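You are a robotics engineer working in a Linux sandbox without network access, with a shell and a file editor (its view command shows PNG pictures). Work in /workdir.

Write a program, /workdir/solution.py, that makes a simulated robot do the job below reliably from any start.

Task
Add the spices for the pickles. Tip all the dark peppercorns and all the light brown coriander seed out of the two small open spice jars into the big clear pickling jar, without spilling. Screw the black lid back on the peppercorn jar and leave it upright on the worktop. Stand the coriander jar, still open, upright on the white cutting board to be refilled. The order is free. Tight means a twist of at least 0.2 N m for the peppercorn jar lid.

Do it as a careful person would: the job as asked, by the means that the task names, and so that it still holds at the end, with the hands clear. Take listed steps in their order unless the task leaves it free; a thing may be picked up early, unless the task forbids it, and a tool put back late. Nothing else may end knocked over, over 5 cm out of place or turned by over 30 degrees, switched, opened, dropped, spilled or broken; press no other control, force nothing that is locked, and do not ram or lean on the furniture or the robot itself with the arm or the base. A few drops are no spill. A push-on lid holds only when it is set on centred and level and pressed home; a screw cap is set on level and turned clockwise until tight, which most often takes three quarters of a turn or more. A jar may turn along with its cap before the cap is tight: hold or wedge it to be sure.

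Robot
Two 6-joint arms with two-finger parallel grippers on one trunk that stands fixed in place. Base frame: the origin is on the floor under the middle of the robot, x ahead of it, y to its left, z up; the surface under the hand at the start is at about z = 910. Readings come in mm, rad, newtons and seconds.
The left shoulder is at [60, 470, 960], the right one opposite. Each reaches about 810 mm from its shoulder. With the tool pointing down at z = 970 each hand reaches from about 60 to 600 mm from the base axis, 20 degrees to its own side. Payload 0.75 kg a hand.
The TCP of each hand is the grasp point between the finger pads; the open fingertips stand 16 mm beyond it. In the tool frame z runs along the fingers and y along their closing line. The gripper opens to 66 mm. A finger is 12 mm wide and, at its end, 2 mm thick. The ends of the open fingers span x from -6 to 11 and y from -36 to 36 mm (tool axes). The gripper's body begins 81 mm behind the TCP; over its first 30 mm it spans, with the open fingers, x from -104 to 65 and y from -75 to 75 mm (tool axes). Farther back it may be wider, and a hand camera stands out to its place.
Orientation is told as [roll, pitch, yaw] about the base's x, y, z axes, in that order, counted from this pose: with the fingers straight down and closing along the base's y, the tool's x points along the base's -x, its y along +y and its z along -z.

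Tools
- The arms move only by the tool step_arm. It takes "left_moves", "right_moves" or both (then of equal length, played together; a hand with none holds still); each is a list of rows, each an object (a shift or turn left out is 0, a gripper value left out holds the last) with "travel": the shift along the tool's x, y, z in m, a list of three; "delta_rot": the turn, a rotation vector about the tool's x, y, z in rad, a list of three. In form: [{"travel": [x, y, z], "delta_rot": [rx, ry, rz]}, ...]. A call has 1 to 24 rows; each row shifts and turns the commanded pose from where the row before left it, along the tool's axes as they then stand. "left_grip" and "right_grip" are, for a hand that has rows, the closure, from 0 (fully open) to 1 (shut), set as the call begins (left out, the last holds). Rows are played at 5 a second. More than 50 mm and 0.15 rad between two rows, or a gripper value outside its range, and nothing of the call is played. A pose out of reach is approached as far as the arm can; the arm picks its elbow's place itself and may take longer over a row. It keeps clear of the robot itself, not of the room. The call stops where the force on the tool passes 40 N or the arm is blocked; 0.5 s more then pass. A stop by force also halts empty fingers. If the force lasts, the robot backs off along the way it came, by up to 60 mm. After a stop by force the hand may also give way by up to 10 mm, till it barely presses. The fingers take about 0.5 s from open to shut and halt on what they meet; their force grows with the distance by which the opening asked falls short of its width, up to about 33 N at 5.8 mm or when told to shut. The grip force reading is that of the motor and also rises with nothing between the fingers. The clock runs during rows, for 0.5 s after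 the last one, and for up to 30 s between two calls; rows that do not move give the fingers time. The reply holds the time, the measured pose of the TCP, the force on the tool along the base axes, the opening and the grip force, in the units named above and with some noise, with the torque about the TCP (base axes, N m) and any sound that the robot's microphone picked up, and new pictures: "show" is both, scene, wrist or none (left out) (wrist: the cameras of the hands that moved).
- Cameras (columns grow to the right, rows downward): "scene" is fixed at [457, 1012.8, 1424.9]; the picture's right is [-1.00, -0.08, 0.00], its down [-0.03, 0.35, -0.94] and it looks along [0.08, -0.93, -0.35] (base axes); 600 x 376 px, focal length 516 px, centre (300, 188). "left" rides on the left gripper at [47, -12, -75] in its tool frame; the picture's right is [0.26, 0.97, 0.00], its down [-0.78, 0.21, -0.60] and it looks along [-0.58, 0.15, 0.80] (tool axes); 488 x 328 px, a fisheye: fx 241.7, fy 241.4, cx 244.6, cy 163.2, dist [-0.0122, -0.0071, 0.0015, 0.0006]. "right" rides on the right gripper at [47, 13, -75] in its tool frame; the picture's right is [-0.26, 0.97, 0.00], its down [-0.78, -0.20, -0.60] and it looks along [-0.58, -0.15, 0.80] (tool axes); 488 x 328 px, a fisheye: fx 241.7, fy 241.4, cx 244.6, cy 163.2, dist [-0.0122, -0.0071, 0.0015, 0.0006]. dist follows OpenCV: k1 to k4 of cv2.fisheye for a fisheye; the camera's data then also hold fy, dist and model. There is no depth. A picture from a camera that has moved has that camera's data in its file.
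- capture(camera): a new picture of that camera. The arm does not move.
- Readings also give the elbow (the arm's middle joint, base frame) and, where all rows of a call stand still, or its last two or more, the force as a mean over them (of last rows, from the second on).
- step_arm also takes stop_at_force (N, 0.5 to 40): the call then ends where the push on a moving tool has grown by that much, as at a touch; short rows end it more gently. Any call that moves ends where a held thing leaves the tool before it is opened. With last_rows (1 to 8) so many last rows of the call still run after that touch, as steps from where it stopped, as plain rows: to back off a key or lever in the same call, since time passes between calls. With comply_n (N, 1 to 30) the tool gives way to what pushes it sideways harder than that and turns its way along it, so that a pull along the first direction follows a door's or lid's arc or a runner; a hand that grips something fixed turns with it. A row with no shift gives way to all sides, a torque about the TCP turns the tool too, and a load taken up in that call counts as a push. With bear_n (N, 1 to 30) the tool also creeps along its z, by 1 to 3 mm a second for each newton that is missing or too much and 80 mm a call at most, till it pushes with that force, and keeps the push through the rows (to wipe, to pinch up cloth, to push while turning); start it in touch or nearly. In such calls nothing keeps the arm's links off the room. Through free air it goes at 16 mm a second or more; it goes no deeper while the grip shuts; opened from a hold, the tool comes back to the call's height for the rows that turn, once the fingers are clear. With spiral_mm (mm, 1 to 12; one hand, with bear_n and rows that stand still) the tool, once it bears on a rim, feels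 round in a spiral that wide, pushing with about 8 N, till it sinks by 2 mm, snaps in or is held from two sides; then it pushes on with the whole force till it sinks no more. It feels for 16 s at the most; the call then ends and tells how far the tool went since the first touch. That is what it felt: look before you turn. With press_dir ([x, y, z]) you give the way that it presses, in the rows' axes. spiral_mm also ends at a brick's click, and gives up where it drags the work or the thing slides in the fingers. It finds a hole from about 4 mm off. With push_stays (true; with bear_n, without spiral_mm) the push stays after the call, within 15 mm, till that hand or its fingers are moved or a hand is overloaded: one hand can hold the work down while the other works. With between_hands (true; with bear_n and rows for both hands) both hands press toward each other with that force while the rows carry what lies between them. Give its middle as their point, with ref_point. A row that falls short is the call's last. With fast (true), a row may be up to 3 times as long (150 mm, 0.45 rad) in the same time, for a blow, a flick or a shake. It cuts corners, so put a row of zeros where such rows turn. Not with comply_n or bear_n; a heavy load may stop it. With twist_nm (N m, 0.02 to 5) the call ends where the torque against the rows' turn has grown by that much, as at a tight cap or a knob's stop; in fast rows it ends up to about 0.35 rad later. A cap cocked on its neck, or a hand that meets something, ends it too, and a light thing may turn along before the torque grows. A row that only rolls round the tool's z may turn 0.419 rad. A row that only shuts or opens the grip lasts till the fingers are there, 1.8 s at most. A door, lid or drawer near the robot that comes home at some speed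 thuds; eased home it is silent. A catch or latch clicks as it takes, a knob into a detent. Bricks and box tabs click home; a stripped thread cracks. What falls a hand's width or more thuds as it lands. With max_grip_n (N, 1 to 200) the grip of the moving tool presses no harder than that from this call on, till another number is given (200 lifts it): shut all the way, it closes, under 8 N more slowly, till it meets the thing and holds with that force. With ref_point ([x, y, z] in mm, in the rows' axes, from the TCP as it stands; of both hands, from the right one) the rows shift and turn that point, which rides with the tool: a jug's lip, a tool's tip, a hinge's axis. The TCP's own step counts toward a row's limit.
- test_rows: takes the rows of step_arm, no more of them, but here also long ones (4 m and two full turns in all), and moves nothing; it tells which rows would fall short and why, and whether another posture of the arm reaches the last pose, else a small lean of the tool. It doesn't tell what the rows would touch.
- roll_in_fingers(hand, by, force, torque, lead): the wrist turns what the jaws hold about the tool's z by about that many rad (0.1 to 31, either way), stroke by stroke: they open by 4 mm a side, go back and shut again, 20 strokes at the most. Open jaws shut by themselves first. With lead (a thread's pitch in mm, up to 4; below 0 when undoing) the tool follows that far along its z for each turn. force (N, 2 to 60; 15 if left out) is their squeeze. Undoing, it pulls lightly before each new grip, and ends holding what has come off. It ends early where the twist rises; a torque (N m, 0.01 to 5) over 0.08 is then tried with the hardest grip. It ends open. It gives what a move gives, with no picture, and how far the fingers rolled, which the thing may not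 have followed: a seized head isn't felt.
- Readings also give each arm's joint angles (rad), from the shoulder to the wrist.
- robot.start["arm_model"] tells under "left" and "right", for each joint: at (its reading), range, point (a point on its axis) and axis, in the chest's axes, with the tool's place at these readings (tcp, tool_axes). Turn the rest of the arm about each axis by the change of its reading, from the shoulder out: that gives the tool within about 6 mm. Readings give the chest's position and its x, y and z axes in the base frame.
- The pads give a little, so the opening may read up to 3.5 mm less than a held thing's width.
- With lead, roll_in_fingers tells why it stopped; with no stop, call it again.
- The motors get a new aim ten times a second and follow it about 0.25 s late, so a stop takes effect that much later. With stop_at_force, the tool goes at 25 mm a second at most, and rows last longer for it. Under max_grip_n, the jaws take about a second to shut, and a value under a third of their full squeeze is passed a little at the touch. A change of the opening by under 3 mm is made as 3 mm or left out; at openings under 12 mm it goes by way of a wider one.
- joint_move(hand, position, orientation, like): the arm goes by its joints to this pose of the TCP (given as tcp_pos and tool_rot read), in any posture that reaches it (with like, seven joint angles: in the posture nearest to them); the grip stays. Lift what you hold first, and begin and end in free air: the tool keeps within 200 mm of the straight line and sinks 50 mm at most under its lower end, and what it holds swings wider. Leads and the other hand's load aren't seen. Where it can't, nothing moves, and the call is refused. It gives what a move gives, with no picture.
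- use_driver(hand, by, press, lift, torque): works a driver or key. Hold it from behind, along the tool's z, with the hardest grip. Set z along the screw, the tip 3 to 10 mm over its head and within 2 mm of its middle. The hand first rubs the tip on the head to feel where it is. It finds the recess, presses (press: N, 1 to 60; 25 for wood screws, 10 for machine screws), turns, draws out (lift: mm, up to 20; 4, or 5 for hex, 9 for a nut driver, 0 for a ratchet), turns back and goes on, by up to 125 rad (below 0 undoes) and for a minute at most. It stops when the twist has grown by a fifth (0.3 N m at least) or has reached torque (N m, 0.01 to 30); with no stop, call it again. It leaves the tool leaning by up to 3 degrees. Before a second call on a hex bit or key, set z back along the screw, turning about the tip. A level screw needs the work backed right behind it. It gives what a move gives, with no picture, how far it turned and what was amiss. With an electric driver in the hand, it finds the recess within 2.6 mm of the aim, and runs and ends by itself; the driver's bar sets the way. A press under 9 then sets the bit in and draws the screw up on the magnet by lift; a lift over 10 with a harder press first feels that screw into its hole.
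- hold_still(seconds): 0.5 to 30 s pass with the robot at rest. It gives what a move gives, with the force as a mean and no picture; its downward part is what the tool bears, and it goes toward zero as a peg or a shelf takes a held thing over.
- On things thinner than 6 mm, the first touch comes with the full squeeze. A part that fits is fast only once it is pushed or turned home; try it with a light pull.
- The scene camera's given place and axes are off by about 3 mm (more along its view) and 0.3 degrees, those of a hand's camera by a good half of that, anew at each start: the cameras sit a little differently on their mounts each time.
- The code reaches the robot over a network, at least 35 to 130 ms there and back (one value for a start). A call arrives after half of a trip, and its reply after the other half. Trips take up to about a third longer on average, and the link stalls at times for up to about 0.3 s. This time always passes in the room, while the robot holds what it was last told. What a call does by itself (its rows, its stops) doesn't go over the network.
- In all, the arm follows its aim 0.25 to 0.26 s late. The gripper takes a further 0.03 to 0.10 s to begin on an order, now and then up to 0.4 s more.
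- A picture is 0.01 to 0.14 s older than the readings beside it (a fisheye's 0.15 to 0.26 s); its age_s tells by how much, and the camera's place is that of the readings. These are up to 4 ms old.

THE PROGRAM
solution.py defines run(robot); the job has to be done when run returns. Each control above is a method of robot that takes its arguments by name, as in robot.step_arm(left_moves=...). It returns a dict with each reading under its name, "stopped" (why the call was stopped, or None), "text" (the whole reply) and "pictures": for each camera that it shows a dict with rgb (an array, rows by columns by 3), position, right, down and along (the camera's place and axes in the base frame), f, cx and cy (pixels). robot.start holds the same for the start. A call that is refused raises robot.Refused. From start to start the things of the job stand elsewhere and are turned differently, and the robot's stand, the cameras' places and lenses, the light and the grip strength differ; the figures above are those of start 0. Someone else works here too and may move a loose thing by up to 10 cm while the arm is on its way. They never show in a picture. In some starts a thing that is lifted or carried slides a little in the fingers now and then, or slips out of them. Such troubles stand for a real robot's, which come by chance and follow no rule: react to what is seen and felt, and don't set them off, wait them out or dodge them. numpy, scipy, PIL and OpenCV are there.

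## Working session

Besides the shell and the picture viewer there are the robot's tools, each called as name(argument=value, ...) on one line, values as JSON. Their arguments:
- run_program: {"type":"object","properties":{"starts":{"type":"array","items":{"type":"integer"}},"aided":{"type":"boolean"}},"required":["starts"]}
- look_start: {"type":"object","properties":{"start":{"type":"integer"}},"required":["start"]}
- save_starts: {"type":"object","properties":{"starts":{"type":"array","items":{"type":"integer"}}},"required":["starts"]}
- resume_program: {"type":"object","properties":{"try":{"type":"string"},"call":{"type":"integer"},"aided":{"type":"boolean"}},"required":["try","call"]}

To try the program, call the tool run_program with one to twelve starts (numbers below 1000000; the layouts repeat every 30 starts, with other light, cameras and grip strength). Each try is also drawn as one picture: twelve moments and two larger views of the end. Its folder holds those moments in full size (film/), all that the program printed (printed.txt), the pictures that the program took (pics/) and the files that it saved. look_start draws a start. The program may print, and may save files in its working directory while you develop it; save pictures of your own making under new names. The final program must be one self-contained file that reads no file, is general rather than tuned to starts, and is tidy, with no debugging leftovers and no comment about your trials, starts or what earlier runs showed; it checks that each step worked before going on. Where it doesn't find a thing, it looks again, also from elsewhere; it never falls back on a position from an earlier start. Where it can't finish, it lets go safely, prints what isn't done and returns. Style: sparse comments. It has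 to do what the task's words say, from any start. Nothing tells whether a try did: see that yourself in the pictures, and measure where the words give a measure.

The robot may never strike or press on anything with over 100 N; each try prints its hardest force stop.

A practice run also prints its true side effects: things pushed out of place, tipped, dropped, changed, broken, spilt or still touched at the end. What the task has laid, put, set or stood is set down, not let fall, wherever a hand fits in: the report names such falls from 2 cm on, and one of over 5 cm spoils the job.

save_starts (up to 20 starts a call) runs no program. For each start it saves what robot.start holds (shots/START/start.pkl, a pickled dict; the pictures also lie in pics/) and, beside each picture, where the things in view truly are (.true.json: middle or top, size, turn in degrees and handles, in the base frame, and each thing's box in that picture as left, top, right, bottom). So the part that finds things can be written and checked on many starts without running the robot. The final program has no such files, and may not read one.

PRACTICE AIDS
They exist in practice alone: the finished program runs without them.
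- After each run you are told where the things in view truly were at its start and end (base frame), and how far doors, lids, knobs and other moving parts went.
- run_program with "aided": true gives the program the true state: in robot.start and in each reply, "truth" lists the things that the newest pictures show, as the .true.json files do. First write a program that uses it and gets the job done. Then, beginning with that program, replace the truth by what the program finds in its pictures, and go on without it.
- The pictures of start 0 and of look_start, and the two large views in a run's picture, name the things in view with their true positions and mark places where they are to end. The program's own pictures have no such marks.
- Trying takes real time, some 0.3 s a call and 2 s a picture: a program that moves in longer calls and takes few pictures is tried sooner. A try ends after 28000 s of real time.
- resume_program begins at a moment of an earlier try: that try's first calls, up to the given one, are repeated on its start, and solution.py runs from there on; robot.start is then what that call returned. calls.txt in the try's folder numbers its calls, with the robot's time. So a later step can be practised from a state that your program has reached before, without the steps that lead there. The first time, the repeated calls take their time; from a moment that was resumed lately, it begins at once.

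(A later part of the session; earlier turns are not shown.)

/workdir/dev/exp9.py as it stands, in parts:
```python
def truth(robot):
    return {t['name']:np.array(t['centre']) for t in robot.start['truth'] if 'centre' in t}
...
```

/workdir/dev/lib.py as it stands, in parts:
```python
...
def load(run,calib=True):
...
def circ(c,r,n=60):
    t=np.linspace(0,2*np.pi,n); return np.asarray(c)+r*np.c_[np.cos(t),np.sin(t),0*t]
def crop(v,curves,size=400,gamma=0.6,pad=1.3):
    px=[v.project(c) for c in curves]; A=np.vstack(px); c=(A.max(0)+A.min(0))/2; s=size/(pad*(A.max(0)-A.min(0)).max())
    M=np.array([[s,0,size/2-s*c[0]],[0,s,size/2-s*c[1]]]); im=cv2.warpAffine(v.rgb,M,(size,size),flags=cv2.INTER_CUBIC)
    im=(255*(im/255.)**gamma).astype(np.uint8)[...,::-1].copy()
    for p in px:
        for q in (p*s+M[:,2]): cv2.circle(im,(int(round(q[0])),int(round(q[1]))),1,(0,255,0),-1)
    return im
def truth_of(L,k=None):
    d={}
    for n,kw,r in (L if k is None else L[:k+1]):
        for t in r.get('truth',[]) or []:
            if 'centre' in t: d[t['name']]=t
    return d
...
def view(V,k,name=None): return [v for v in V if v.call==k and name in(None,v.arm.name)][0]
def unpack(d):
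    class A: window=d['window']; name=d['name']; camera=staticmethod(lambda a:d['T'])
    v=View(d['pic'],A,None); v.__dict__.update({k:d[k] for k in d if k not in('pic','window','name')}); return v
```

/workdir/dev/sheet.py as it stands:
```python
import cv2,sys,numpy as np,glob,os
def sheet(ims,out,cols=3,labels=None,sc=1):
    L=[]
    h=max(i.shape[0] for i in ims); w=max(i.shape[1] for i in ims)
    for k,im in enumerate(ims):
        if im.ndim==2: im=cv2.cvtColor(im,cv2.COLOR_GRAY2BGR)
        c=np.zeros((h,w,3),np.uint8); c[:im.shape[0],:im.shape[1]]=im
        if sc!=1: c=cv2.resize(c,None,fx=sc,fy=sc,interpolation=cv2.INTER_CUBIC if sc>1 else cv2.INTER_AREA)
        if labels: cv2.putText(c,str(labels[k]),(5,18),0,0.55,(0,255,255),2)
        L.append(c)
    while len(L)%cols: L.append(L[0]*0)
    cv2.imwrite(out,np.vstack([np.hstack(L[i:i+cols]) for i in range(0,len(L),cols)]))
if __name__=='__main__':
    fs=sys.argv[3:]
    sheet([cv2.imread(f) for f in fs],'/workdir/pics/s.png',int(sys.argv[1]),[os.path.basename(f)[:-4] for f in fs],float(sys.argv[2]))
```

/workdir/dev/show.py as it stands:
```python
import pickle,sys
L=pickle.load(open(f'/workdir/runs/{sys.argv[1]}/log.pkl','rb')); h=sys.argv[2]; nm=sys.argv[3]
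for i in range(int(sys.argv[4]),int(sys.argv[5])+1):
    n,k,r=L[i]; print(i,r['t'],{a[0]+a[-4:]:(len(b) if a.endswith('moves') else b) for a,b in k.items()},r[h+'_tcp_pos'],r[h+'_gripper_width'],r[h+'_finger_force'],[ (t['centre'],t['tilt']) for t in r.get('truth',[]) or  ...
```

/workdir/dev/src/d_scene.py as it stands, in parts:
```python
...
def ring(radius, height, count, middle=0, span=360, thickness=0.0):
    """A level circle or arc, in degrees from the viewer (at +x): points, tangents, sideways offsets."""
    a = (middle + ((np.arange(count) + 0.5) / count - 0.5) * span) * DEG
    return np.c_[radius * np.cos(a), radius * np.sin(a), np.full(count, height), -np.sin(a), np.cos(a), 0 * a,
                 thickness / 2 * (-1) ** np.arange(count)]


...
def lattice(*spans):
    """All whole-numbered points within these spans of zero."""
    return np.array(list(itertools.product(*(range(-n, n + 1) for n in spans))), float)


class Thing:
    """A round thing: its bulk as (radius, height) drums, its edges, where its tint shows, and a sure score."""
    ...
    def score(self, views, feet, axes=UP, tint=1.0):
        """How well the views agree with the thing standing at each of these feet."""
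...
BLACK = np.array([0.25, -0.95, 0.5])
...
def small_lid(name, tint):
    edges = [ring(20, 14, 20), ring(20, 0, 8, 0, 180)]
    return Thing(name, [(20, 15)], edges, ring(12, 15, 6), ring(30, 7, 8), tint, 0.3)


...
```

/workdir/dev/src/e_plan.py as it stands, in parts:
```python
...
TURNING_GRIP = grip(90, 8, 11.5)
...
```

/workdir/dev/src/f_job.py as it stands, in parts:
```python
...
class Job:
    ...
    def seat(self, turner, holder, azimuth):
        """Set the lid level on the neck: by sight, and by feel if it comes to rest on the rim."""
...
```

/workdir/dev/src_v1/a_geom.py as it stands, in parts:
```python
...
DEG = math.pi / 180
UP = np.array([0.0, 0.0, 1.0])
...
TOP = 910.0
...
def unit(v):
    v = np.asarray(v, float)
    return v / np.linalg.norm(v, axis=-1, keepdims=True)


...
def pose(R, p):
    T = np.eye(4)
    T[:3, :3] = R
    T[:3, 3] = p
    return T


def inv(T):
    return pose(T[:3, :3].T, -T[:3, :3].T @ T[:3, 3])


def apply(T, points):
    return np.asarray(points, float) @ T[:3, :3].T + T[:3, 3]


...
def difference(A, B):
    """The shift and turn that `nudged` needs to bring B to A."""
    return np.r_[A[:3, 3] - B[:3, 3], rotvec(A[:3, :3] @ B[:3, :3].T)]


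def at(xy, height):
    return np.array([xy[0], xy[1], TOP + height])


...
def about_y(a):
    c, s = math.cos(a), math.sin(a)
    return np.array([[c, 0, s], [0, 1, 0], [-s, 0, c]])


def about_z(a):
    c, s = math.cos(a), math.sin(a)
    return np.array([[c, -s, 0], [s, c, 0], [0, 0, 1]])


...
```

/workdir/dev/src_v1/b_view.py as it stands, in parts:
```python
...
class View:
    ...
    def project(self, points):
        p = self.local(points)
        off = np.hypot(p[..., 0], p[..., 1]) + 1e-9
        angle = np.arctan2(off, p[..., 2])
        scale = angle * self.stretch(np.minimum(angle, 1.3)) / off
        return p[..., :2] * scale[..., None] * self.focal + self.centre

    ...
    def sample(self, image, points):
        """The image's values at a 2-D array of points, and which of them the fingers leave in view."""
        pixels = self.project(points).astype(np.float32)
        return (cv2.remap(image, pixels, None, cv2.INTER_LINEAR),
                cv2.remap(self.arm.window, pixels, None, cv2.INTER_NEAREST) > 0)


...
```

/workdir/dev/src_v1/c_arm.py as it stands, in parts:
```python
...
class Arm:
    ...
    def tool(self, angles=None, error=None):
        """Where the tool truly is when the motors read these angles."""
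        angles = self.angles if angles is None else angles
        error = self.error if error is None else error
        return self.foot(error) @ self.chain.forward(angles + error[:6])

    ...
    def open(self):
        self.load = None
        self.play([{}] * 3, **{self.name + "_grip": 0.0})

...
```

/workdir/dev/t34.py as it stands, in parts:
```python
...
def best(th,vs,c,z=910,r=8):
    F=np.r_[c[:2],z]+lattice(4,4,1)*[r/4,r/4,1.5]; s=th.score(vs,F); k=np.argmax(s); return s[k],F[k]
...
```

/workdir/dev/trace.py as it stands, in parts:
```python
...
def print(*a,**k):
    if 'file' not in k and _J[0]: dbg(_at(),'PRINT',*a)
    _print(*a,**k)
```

View /workdir/pics/s.png

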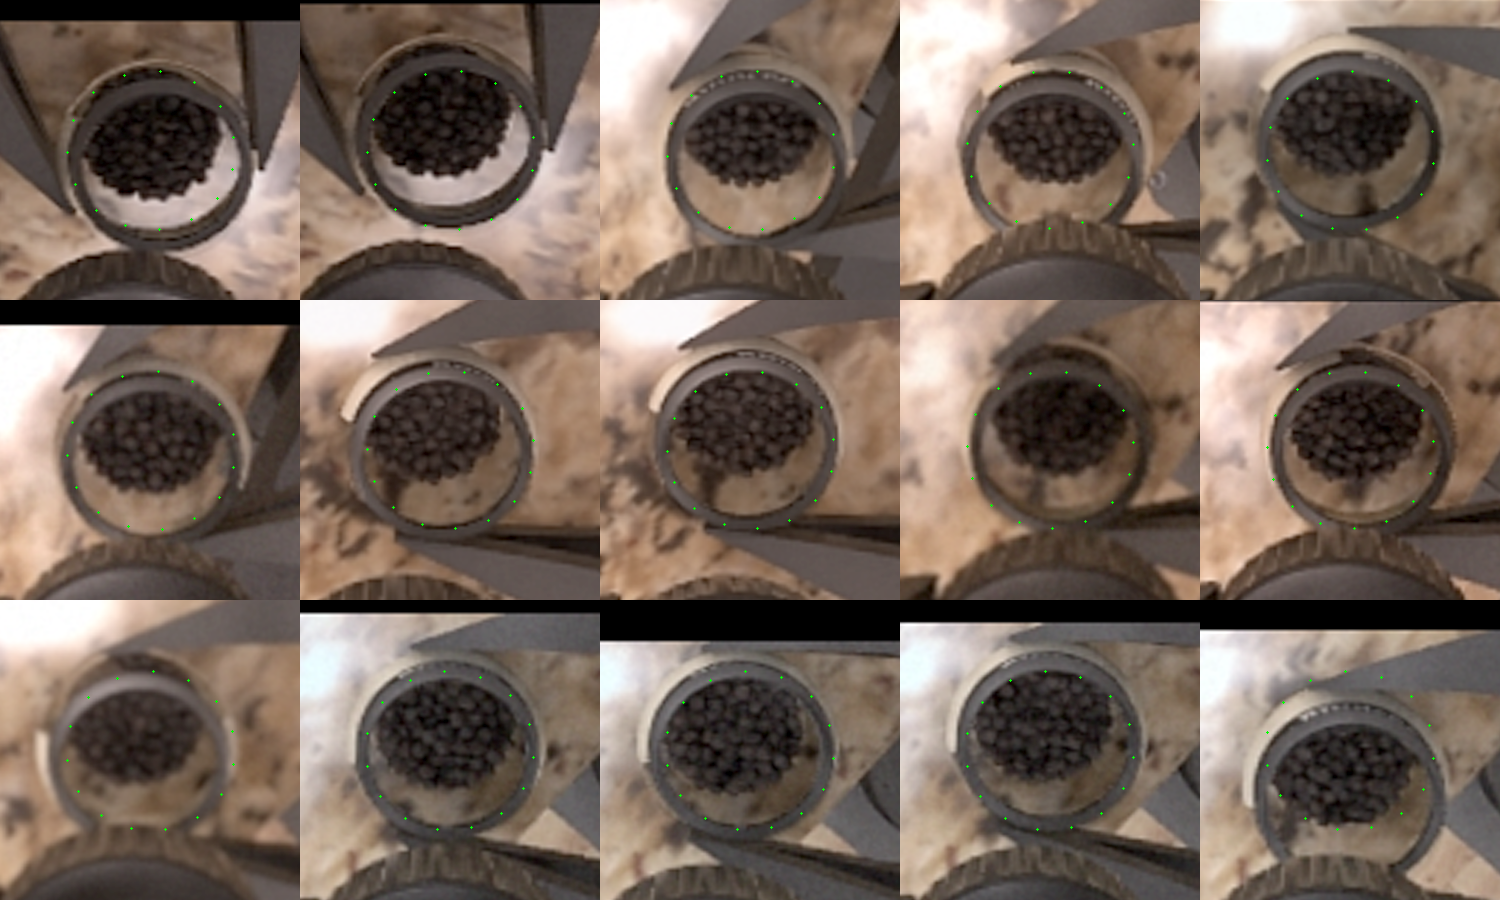

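```bash
cd /workdir/dev && cat > t36.py <<'E'
exec(open('lib.py').read())
S=sum([pickle.load(open(f,'rb')) for f in sorted(glob.glob('/workdir/runs/021*/seat.pkl'))],[])
D=[]
for s in S:
    v=unpack(s['views'][0]); T=v.truth; l=T['peppercorn jar lid']; j=T['peppercorn jar']
    if l['tilt']>4: continue
    c=apply(v.tool@TURNING_GRIP,7.5*UP); D.append((v,at(c+np.array(j['centre'])-l['centre'],0)))
F=lattice(16,16,0)*0.5
for R,th in [(18.6,2),(18.6,3.5),(19,3),(19,4),(19.5,3),(19.5,4),(20,3),(20,4),(19.5,5),(19,5),(17.5,0),(17,0),(18,0),(21,0),(21.5,0)]:
    t=Thing('n',[(24,93)],[ring(R,78,64,thickness=th)],ring(18.6,77.7,8),ring(30,78,8),(0,0,0),0.2); E=[]; sc=[]
    for v,f in D:
        s=t.score([v],f+F,tint=0); k=np.argmax(s); E.append((F[k]@v.tool[:3,:3])[:2]); sc.append(s[k])
    E=np.array(E); print(R,th,'score %.3f min %.2f'%(np.mean(sc),min(sc)),'mean',E.mean(0),'sd',E.std(0),'max %.1f'%np.linalg.norm(E,axis=1).max())
E
python3 t36.py
```

```text
18.6 2 score 0.264 min 0.20 mean [0.23 0.07] sd [1.87 1.42] max 3.8
18.6 3.5 score 0.282 min 0.20 mean [0.19 0.39] sd [1.36 0.86] max 3.5
19 3 score 0.271 min 0.20 mean [-0.32  0.36] sd [1.59 0.86] max 3.9
19 4 score 0.284 min 0.23 mean [0.02 0.74] sd [1.35 0.47] max 3.9
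19.5 3 score 0.257 min 0.22 mean [0.77 0.39] sd [1.76 1.05] max 4.7
19.5 4 score 0.264 min 0.22 mean [0.23 0.74] sd [2.   0.78] max 5.1
20 3 score 0.252 min 0.21 mean [1.09 0.15] sd [2.33 1.06] max 4.6
20 4 score 0.243 min 0.21 mean [0.44 0.64] sd [2.06 1.45] max 4.7
19.5 5 score 0.259 min 0.20 mean [-0.1   1.23] sd [1.38 0.73] max 4.3
19 5 score 0.273 min 0.23 mean [0.11 0.91] sd [1.3  0.61] max 3.9
17.5 0 score 0.296 min 0.23 mean [0.38 0.55] sd [2.9  1.93] max 10.0
17 0 score 0.309 min 0.25 mean [0.67 0.11] sd [3.1  1.78] max 10.3
18 0 score 0.300 min 0.24 mean [1.01 0.45] sd [3.07 1.86] max 9.7
21 0 score 0.301 min 0.25 mean [ 1.02 -0.25] sd [2.24 1.42] max 5.4
21.5 0 score 0.277 min 0.22 mean [0.69 0.14] sd [1.93 1.45] max 5.8
```

```bash
cd /workdir/dev && cat > t37.py <<'E'
exec(open('t36.py').read().split('F=lattice')[0])
ims=[]
for v,f in D:
    g=np.arange(-32,32,0.25); X,Y=np.meshgrid(g,g,indexing='ij')
    P=f+78*UP-X[...,None]*unit(v.tool[:3,0]*[1,1,0])+Y[...,None]*unit(v.tool[:3,1]*[1,1,0])
    im=cv2.remap(v.rgb,v.project(P).astype(np.float32),None,cv2.INTER_CUBIC)
    im=(255*(im/255.)**0.7).astype(np.uint8)[...,::-1].copy()
    for r in(17,21):
        for a in np.arange(0,6.28,0.52): cv2.circle(im,(int(128+4*r*np.cos(a)),int(128+4*r*np.sin(a))),1,(0,255,0),-1)
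    ims.append(im)
sheet(ims,'/workdir/pics/s.png',5,sc=1.4)
E
python3 t37.py
```

```text
(no output)
```

View /workdir/pics/s.png

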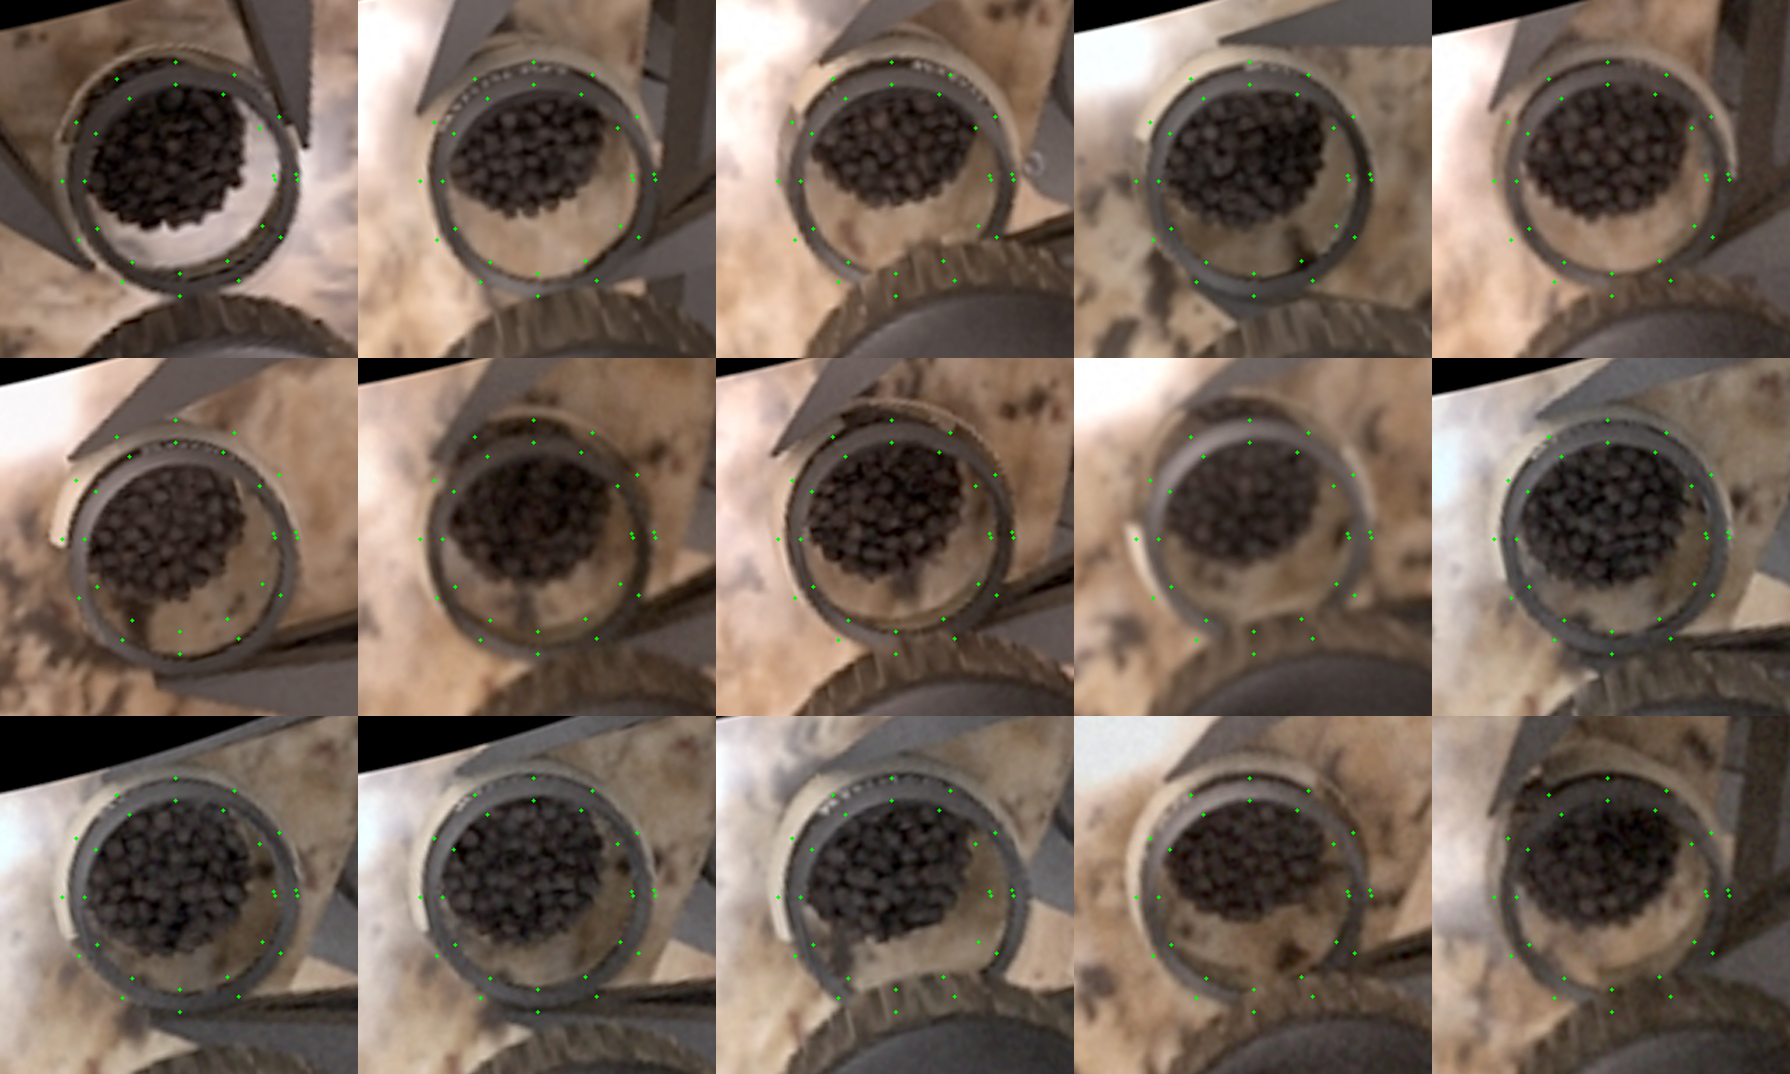

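```bash
cd /workdir/dev && cat > t38.py <<'E'
exec(open('lib.py').read())
S=sum([pickle.load(open(f,'rb')) for f in sorted(glob.glob('/workdir/runs/021*/seat.pkl'))],[])
def fine(view,foot,dark,light,stages,cap=0.35):
    ahead=unit((view.T[:3,3]-foot)*[1,1,0]); F=np.array([ahead,np.cross(UP,ahead),UP])
    red=view.colour[...,0].copy()
    for st in stages:
        feet=foot+st@F
        a,b=(view.sample(red,feet[:,None]+m@F)[0] for m in(dark,light))
        s=np.tanh((b-a)/cap).mean(1); foot=feet[np.argmax(s)]
    return foot,s.max()
def lidmarks(r,top,bot,d=0.7): return [np.vstack([ring(r+e,top,28,180,190),ring(r+e,bot,20,0,130)])[:,:3] for e in(-d,d)]
def ringmarks(ri,ro,h=78,d=0.8): return [np.vstack([ring(ri+e,h,40),ring(ro-e,h,40)])[:,:3] for e in(d,-d)]
D=[]
for s in S:
    v=unpack(s['views'][0]); T=v.truth; l=T['peppercorn jar lid']; j=T['peppercorn jar']
    if l['tilt']>4: continue
    D.append((s,v,np.array(j['centre'])-l['centre'],l['centre'][2]-7.5,unpack(s['grip'][0]),unpack(s['grip'][1])))
if __name__=='__main__':
  R=[fine(v,at(s['foot'],0),*ringmarks(17,20),[lattice(12,12,0),lattice(5,5,0)*.25]) for s,v,*_ in D]
  for r,top,bot in [(20,14,0),(20,15,0),(20.3,14,0),(19.7,14,0),(20,13,0),(20,14,1)]:
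    E=[]
    for (s,v,rel,z,g0,g1),(f,sc) in zip(D,R):
        lf,ls=fine(g0,(g0.tool@TURNING_GRIP)[:3,3],*lidmarks(r,top,bot),[lattice(7,7,5),lattice(5,5,5)*.25])
        h=apply(inv(g1.tool),lf); y=h[1]; h[1]=0; c=apply(v.tool,h)
        E.append([*(((f-c-rel)*[1,1,0])@v.tool[:3,:3])[:2],c[2]-z,sc,ls,h[0],y,h[2]])
    E=np.array(E); print(r,top,bot,'mean',E.mean(0),'sd',E.std(0)[:3])
    if (r,top,bot)==(20,14,0): print(np.c_[[int(d[0]['run'][9:]) for d in D],E])
E
python3 t38.py
```

```text
20 14 0 mean [ 1.24 -0.49  1.04  0.4   0.79  0.29 -0.39 17.55] sd [1.33 2.03 0.85]
[[ 0.    2.45 -0.23  0.58  0.48  0.75 -0.99 -1.51 19.73]
 [ 1.    1.5   0.23  0.69  0.51  0.82 -0.63 -0.52 15.96]
 [10.    0.55  0.77  0.    0.48  0.84  1.23 -1.22 18.8 ]
 [11.    1.    0.63  1.32  0.44  0.78  0.06  0.45 16.64]
 [13.    1.08  0.21  2.12  0.48  0.77  0.7  -0.09 19.7 ]
 [17.    1.19 -0.35  0.23  0.42  0.82 -3.51 -0.39 15.52]
 [ 2.    1.79 -0.1   1.07  0.46  0.74 -1.25 -0.67 18.7 ]
 [25.    0.52 -0.01 -0.03  0.52  0.83  1.77 -2.39 19.66]
 [27.    1.23 -0.62  0.39  0.31  0.75  2.1  -0.28 17.33]
 [ 5.    1.19 -0.4   1.69  0.36  0.78  0.16  0.46 15.66]
 [ 5.   -1.64  2.08  1.92  0.25  0.78  0.16  0.46 15.66]
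 [ 5.    2.07 -1.28  1.88  0.38  0.78  0.16  0.46 15.66]
 [ 5.    4.53 -7.58  1.29  0.19  0.83  1.01 -1.93 17.65]
 [ 7.    1.77 -0.14  2.61  0.42  0.77  0.97  1.66 18.66]
 [ 8.   -0.6  -0.55 -0.22  0.37  0.81  2.4  -0.31 17.99]]
20 15 0 mean [ 1.6  -0.49 -0.33  0.4   0.79 -0.07 -0.37 18.92] sd [1.37 2.03 0.8 ]
20.3 14 0 mean [ 1.84 -0.49 -0.06  0.4   0.79 -0.31 -0.23 18.65] sd [1.37 2.03 0.83]
19.7 14 0 mean [ 0.6  -0.49  2.15  0.4   0.79  0.93 -0.56 16.44] sd [1.38 2.03 0.83]
20 13 0 mean [ 0.92 -0.49  2.32  0.4   0.79  0.61 -0.47 16.27] sd [1.35 2.03 0.96]
20 14 1 mean [ 0.92 -0.49  1.32  0.4   0.79  0.61 -0.47 17.27] sd [1.35 2.03 0.96]
```

```bash
cd /workdir/dev && cat > t39.py <<'E'
exec(open('t38.py').read().split("if __name__")[0])
dark,light=[np.vstack([ring(20+e,14.5,24,180,130),ring(20+e,0,20,0,110)])[:,:3] for e in(-.7,.7)]
def inhand(v,held,tilts):
    red=v.colour[...,0].copy(); M=pose(about_z(math.pi),[0,0,0]); best=held
    s0=None
    for st in (lattice(7,1,7,tilts)*[1,1,1,4*DEG],lattice(3,3,3,min(tilts,2))*[.3,.3,.3,1.3*DEG]):
        c=apply(best,7.5*UP)
        H=np.array([pose(about_y(a)@best[:3,:3],c+[x,y,z]-about_y(a)@best[:3,:3]@(7.5*UP)) for x,y,z,a in st]); W=v.tool@H@M
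        a,b=(v.sample(red,np.einsum('nij,kj->nki',W[:,:3,:3],m)+W[:,None,:3,3])[0] for m in(dark,light))
        s=np.tanh((b-a)/.35).mean(1); best=H[np.argmax(s)]
        if s0 is None: s0=s[len(s)//2]
    return best,s.max(),s0
for s in S:
    g0,g1=map(unpack,s['grip'])
    lf,ls=fine(g0,(g0.tool@TURNING_GRIP)[:3,3],*lidmarks(20,14.5,0),[lattice(7,7,5),lattice(5,5,5)*.25])
    h=apply(inv(g1.tool),lf); h[1]=0; held=pose(TURNING_GRIP[:3,:3],h)
    v=unpack(s['views'][0]); l=v.truth['peppercorn jar lid']
    a,sa,s0=inhand(v,held,0); b,sb,_=inhand(v,held,8)
    print(s['run'][9:],v.call,'tilt',l['tilt'],'s0 %.2f'%s0,'| level',a[:3,3]-h,'%.2f'%sa,'zerr %.1f'%(apply(v.tool@a,7.5*UP)[2]-l['centre'][2]),'| tilted',apply(b,7.5*UP)-apply(held,7.5*UP),'%.0f deg %.2f'%(difference(b,held)[4]/DEG,sb))
E
python3 t39.py
```

```text
0 125 tilt 0 s0 0.91 | level [ 0.   0.4 -0.6] 0.94 zerr 0.4 | tilted [ 0.   0.7 -0.3] -1 deg 0.94
0 147 tilt 7 s0 0.50 | level [-0.3  1.  -2. ] 0.98 zerr 1.6 | tilted [ 0.3  0.7 -1.7] -7 deg 0.99
1 125 tilt 1 s0 0.64 | level [0.  0.3 0. ] 0.65 zerr -0.1 | tilted [ 0.   0.3 -0.3] 1 deg 0.65
10 132 tilt 1 s0 0.61 | level [-1.  0.  1.] 0.64 zerr -1.5 | tilted [-6.   1.3  5. ] 8 deg 0.68
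11 92 tilt 1 s0 0.59 | level [-1.3  0.3  1.9] 0.65 zerr -1.3 | tilted [ 3.3 -1.3 -2.3] -35 deg 0.69
13 101 tilt 4 s0 0.54 | level [-1.6  0.4  1.3] 0.63 zerr 0.1 | tilted [ 1.6 -0.3 -0.9] -20 deg 0.66
17 95 tilt 1 s0 0.58 | level [-0.3  1.  -0.4] 0.71 zerr 0.4 | tilted [ 0.   1.  -1.3] 3 deg 0.72
17 112 tilt 13 s0 0.42 | level [ 0.7  1.  -4. ] 0.72 zerr 2.5 | tilted [ 2.3  0.7 -3.3] -20 deg 0.75
2 98 tilt 0 s0 0.56 | level [-0.7  0.7  0.4] 0.62 zerr 0.2 | tilted [-0.7  0.4 -0.6] 7 deg 0.64
25 123 tilt 1 s0 0.10 | level [-2.   0.7 -1.7] 0.62 zerr 0.7 | tilted [-2.   0.3 -2.7] 8 deg 0.64
27 126 tilt 1 s0 0.39 | level [-1.7  0.   1.1] 0.58 zerr -1.2 | tilted [-1.   0.   1.3] -7 deg 0.59
5 122 tilt 1 s0 0.28 | level [-2.   0.   3.7] 0.52 zerr -2.5 | tilted [-1.3  0.   3.3] -7 deg 0.53
5 133 tilt 1 s0 0.56 | level [0.  0.3 1. ] 0.62 zerr 0.4 | tilted [0.  0.3 0.6] 4 deg 0.64
5 150 tilt 2 s0 0.53 | level [-1.   0.3  2. ] 0.58 zerr -0.6 | tilted [-0.7  0.   2. ] -3 deg 0.58
5 225 tilt 0 s0 0.64 | level [-0.3  0.   0.3] 0.65 zerr -0.0 | tilted [ 0.3 -0.3  0.4] -8 deg 0.66
7 135 tilt 3 s0 0.39 | level [-5.3  1.6  6.9] 0.60 zerr -5.0 | tilted [-3.3  1.6  1.9] 13 deg 0.61
7 153 tilt 28 s0 0.14 | level [-3.3  1.6  7.9] 0.42 zerr -9.2 | tilted [0.3 0.7 0.1] 27 deg 0.65
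8 96 tilt 0 s0 0.21 | level [-1.   0.6 -1.7] 0.69 zerr 0.7 | tilted [-1.   0.4 -1.6] -1 deg 0.69
8 111 tilt 21 s0 0.11 | level [-1.6  1.3 -5.4] 0.87 zerr 2.4 | tilted [-1.6  1.3 -5.1] -1 deg 0.87
```

```bash
cd /workdir/dev && grep -A8 "^164 302s PRINT" ../runs/021_start5/dbg.txt | cut -c1-260; python3 show.py 021_start5 left "peppercorn jar lid,peppercorn jar" 163 171 | cut -c1-230;  python3 show.py 021_start5 right "x" 163 168 | cut -c1-130
```

```text
164 302s PRINT Trouble: the lid does not go onto the neck
166 304s > release left
166 304s > put left [360. 152. 910.]
168 314s    FEEL left  stopped in row 16 (left hand): the force on the tool passed its limit at 48 N (the reading [] F [-5.3, 6.7, -4.9] Mz -0.04 0.08 tcp [ 362.   148.7 1019.2] roll 106
168 314s PRINT Trouble: stopped in row 16 (left hand): the force on the tool passed its limit at 48 N (the readings are from after the stop); the commanded pose is now the measured one
168 314s > park left
169 319s > release right
169 319s > put right [360. 152. 910.]
171 320s    refit peppercorn jar 0.19 foot [-1.5  0.   0. ] 0.0 err [0.2 1.5 2.1] tilt 2/4 w 46.6
163 300.6 {'roves': 1, 'sshow': 'wrist'} [363.6, 147.0, 1012.1] 38.5 32.0 [([365.0, 148.0, 957.0], 1), ([366.0, 147.0, 1002.0], 1)]  
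164 302.1 {'loves': 5} [363.4, 147.1, 1050.1] 38.5 32.1 [([365.0, 148.0, 962.0], 1), ([366.0, 147.0, 1040.0], 1)]  
165 303.2 {'sonds': 0.5} [363.5, 147.0, 1050.6] 38.5 32.5 [([365.0, 148.0, 962.0], 1), ([366.0, 147.0, 1041.0], 1)]  
166 304.2 {'sonds': 0.5} [363.8, 146.6, 1050.7] 38.5 32.5 [([365.0, 148.0, 962.0], 1), ([366.0, 147.0, 1041.0], 1)]  
167 309.7 {'loves': 24} [360.0, 146.2, 1030.2] 38.5 32.5 [([365.0, 147.0, 960.0], 1), ([362.0, 148.0, 1020.0], 2)]  
168 313.5 {'loves': 16} [359.6, 145.8, 1019.1] 38.5 32.4 [([368.0, 145.0, 957.0], 3), ([362.0, 147.0, 1010.0], 7)] stopped in row 16 (left hand): the force on the to 
169 318.7 {'loves': 23} [299.0, 470.8, 1159.7] 38.5 32.5 [([367.0, 145.0, 957.0], 3), ([298.0, 473.0, 1151.0], 6)]  
170 319.7 {'roves': 2} [298.6, 471.2, 1159.7] 38.5 32.7 [([362.0, 147.0, 975.0], 4), ([298.0, 473.0, 1151.0], 6)]  
171 320.4 {'roves': 1, 'sshow': 'wrist'} [298.4, 471.0, 1159.4] 38.5 32.3 [([362.0, 148.0, 975.0], 4), ([298.0, 473.0, 1151.0], 6)]  
163 300.6 {'roves': 1, 'sshow': 'wrist'} [364.7, 140.5, 972.2] 46.6 32.6 []  
164 302.1 {'loves': 5} [364.6, 140.6, 977.5] 46.6 32.8 []  
165 303.2 {'sonds': 0.5} [364.6, 140.5, 977.1] 46.6 32.6 []  
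166 304.2 {'sonds': 0.5} [364.7, 140.4, 976.8] 46.6 32.5 []  
167 309.7 {'loves': 24} [364.7, 140.0, 975.4] 46.6 32.4 []  
168 313.5 {'loves': 16} [368.2, 137.3, 972.5] 46.6 32.7 [] stopped in row 16 (left hand): the force on the to 
```

```bash
cd /workdir/dev && cat > mkregrip.py <<'E'
exec(open('lib.py').read())
run=sys.argv[1]; L,arms,V=load(run); out=[]
def pack(v):
    r=L[v.call][2]; return dict(pic=r['pictures'][v.arm.name],T=v.T,tool=v.arm.tool(v.angles),window=v.arm.window,name=v.arm.name,call=v.call,width=v.width,truth=truth_of(L,v.call),run=run)
off=None
S=pickle.load(open(f'/workdir/runs/{run}/seat.pkl','rb'))
for v in V[18:]:
    T=v.arm.tool(v.angles)
    if v.width>60 and T[2,2]<-0.99 and abs(T[2,3]-TOP-125)<8: out.append(pack(v))
pickle.dump(out,open(f'/workdir/runs/{run}/regrip.pkl','wb'))
E
export OMP_NUM_THREADS=1 OPENBLAS_NUM_THREADS=1; echo 021_start{0,1,2,7,8,10,11,13,17,25,27} | xargs -n1 -P2 python3 mkregrip.py; cat > t40.py <<'E'
exec(open('t38.py').read().split("if __name__")[0])
G=sum([pickle.load(open(f,'rb')) for f in sorted(glob.glob('/workdir/runs/021*/regrip.pkl'))],[]); ims=[]
lid=small_lid('l',BLACK)
for g in G:
    s=[s for s in S if s['run']==g['run']][0]; g0,g1=map(unpack,s['grip']); v0=unpack(s['views'][0])
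    lf,ls=fine(g0,(g0.tool@TURNING_GRIP)[:3,3],*lidmarks(20,14.5,0),[lattice(7,7,5),lattice(5,5,5)*.25])
    h=apply(inv(g1.tool),lf); h[1]=0; off=apply(v0.tool,h)-v0.truth['peppercorn jar lid']['centre']
    v=unpack(g); l=v.truth['peppercorn jar lid']; true=l['centre']+off; guess=at(v.tool[:3,3],83.5)
    f,sc=fine(v,guess,*lidmarks(20,14.5,0),[lattice(12,12,0),lattice(4,4,4)*.3])
    print(g['run'][9:],v.call,'tilt',l['tilt'],'guess err',((guess-true)@v.tool[:3,:3])[:2],'fit err',(f-true)@v.tool[:3,:3],'%.2f'%sc)
    if len(ims)<12: ims.append(crop(v,[circ(f+14.5*UP,20,16),circ(f,20,16)],size=260,gamma=0.6,pad=1.8))
sheet(ims,'/workdir/pics/s.png',6)
E
python3 t40.py
```

```text
0 42 tilt 0 guess err [141.96  12.93] fit err [156.66  20.76 -78.61] 0.14
0 177 tilt 0 guess err [-4.58  1.53] fit err [-1.46  1.15  2.05] 0.63
0 202 tilt 0 guess err [-3.45  1.31] fit err [-0.68  1.33  1.01] 0.65
0 231 tilt 1 guess err [-6.15 -1.85] fit err [0.14 1.02 0.03] 0.67
0 249 tilt 0 guess err [-0.66  2.87] fit err [ 4.13 -0.9  -3.34] 0.44
1 42 tilt 0 guess err [140.57  13.66] fit err [133.6   19.39 -77.19] 0.15
1 111 tilt 0 guess err [143.54   9.88] fit err [147.74  13.26 -79.  ] 0.15
1 165 tilt 33 guess err [13.38 -7.43] fit err [11.87 -2.64  6.07] 0.45
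1 221 tilt 35 guess err [ 9.46 -3.66] fit err [ 6.7 -0.3  1.9] 0.44
1 252 tilt 4 guess err [ 1.57 -2.3 ] fit err [ 3.67 -2.06  3.15] 0.47
10 42 tilt 0 guess err [141.2   13.56] fit err [137.43  21.81 -79.69] 0.14
10 194 tilt 1 guess err [-3.93  2.6 ] fit err [ 2.63  0.74 -2.7 ] 0.49
11 40 tilt 0 guess err [141.96  15.29] fit err [133.14  20.29 -76.5 ] 0.16
11 80 tilt 0 guess err [141.13  10.54] fit err [134.04   6.79 -80.65] 0.25
11 133 tilt 0 guess err [0.8  0.53] fit err [ 3.97 -1.44 -1.34] 0.51
11 155 tilt 0 guess err [ 0.22 -2.18] fit err [ 3.75 -0.81 -0.25] 0.51
13 83 tilt 0 guess err [147.49  10.06] fit err [154.64  -0.75 -75.89] 0.12
13 140 tilt 1 guess err [ 4.59 -4.31] fit err [ 3.32 -0.93  3.27] 0.43
13 171 tilt 1 guess err [  7.01 -10.07] fit err [ 3.64 -1.98  1.55] 0.46
13 192 tilt 1 guess err [ 7.99 -9.67] fit err [ 4.5  -0.68 -1.84] 0.42
17 40 tilt 0 guess err [141.04  12.99] fit err [156.74  20.45 -77.44] 0.14
17 153 tilt 0 guess err [ 1.46 -0.58] fit err [ 5.03 -1.56  1.25] 0.51
17 186 tilt 0 guess err [ 1.43 -0.69] fit err [ 5.19 -0.99 -1.61] 0.53
17 210 tilt 0 guess err [0.7  0.34] fit err [ 5.08 -1.49 -0.81] 0.53
2 139 tilt 0 guess err [ 1.66 -3.4 ] fit err [-3.11  0.58  2.79] 0.48
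2 172 tilt 2 guess err [ 7.78 -6.01] fit err [-1.74  0.81  1.78] 0.42
2 196 tilt 1 guess err [10.25 -7.34] fit err [ 1.58 -0.6  -2.63] 0.39
2 238 tilt 0 guess err [-6.41 -7.79] fit err [ 1.45 -1.07 -1.62] 0.45
2 250 tilt 0 guess err [-0.86  0.14] fit err [ 2.39  1.04 -2.61] 0.56
25 42 tilt 0 guess err [141.91  13.64] fit err [155.07  15.99 -79.65] 0.15
25 160 tilt 1 guess err [-1.02  0.08] fit err [-2.86  0.55 -0.82] 0.49
25 182 tilt 0 guess err [-1.05 -1.14] fit err [ 0.96 -0.65 -3.22] 0.44
27 42 tilt 0 guess err [142.69  10.33] fit err [152.24  18.89 -75.73] 0.12
27 162 tilt 29 guess err [14.76 -2.46] fit err [ 2.8  -0.74  2.67] 0.56
27 199 tilt 90 guess err [230.24  72.42] fit err [233.27  64.36 -74.4 ] 0.42
7 114 tilt 0 guess err [150.38  31.13] fit err [155.11  31.69 -72.12] 0.23
7 194 tilt 1 guess err [ 4.58 -2.55] fit err [ 5.16 -1.35 -0.36] 0.45
7 217 tilt 0 guess err [ 7.33 -3.67] fit err [ 4.89 -1.02  0.77] 0.46
8 176 tilt 1 guess err [ 3.35 -4.22] fit err [ 2.97  0.39 -4.15] 0.38
```

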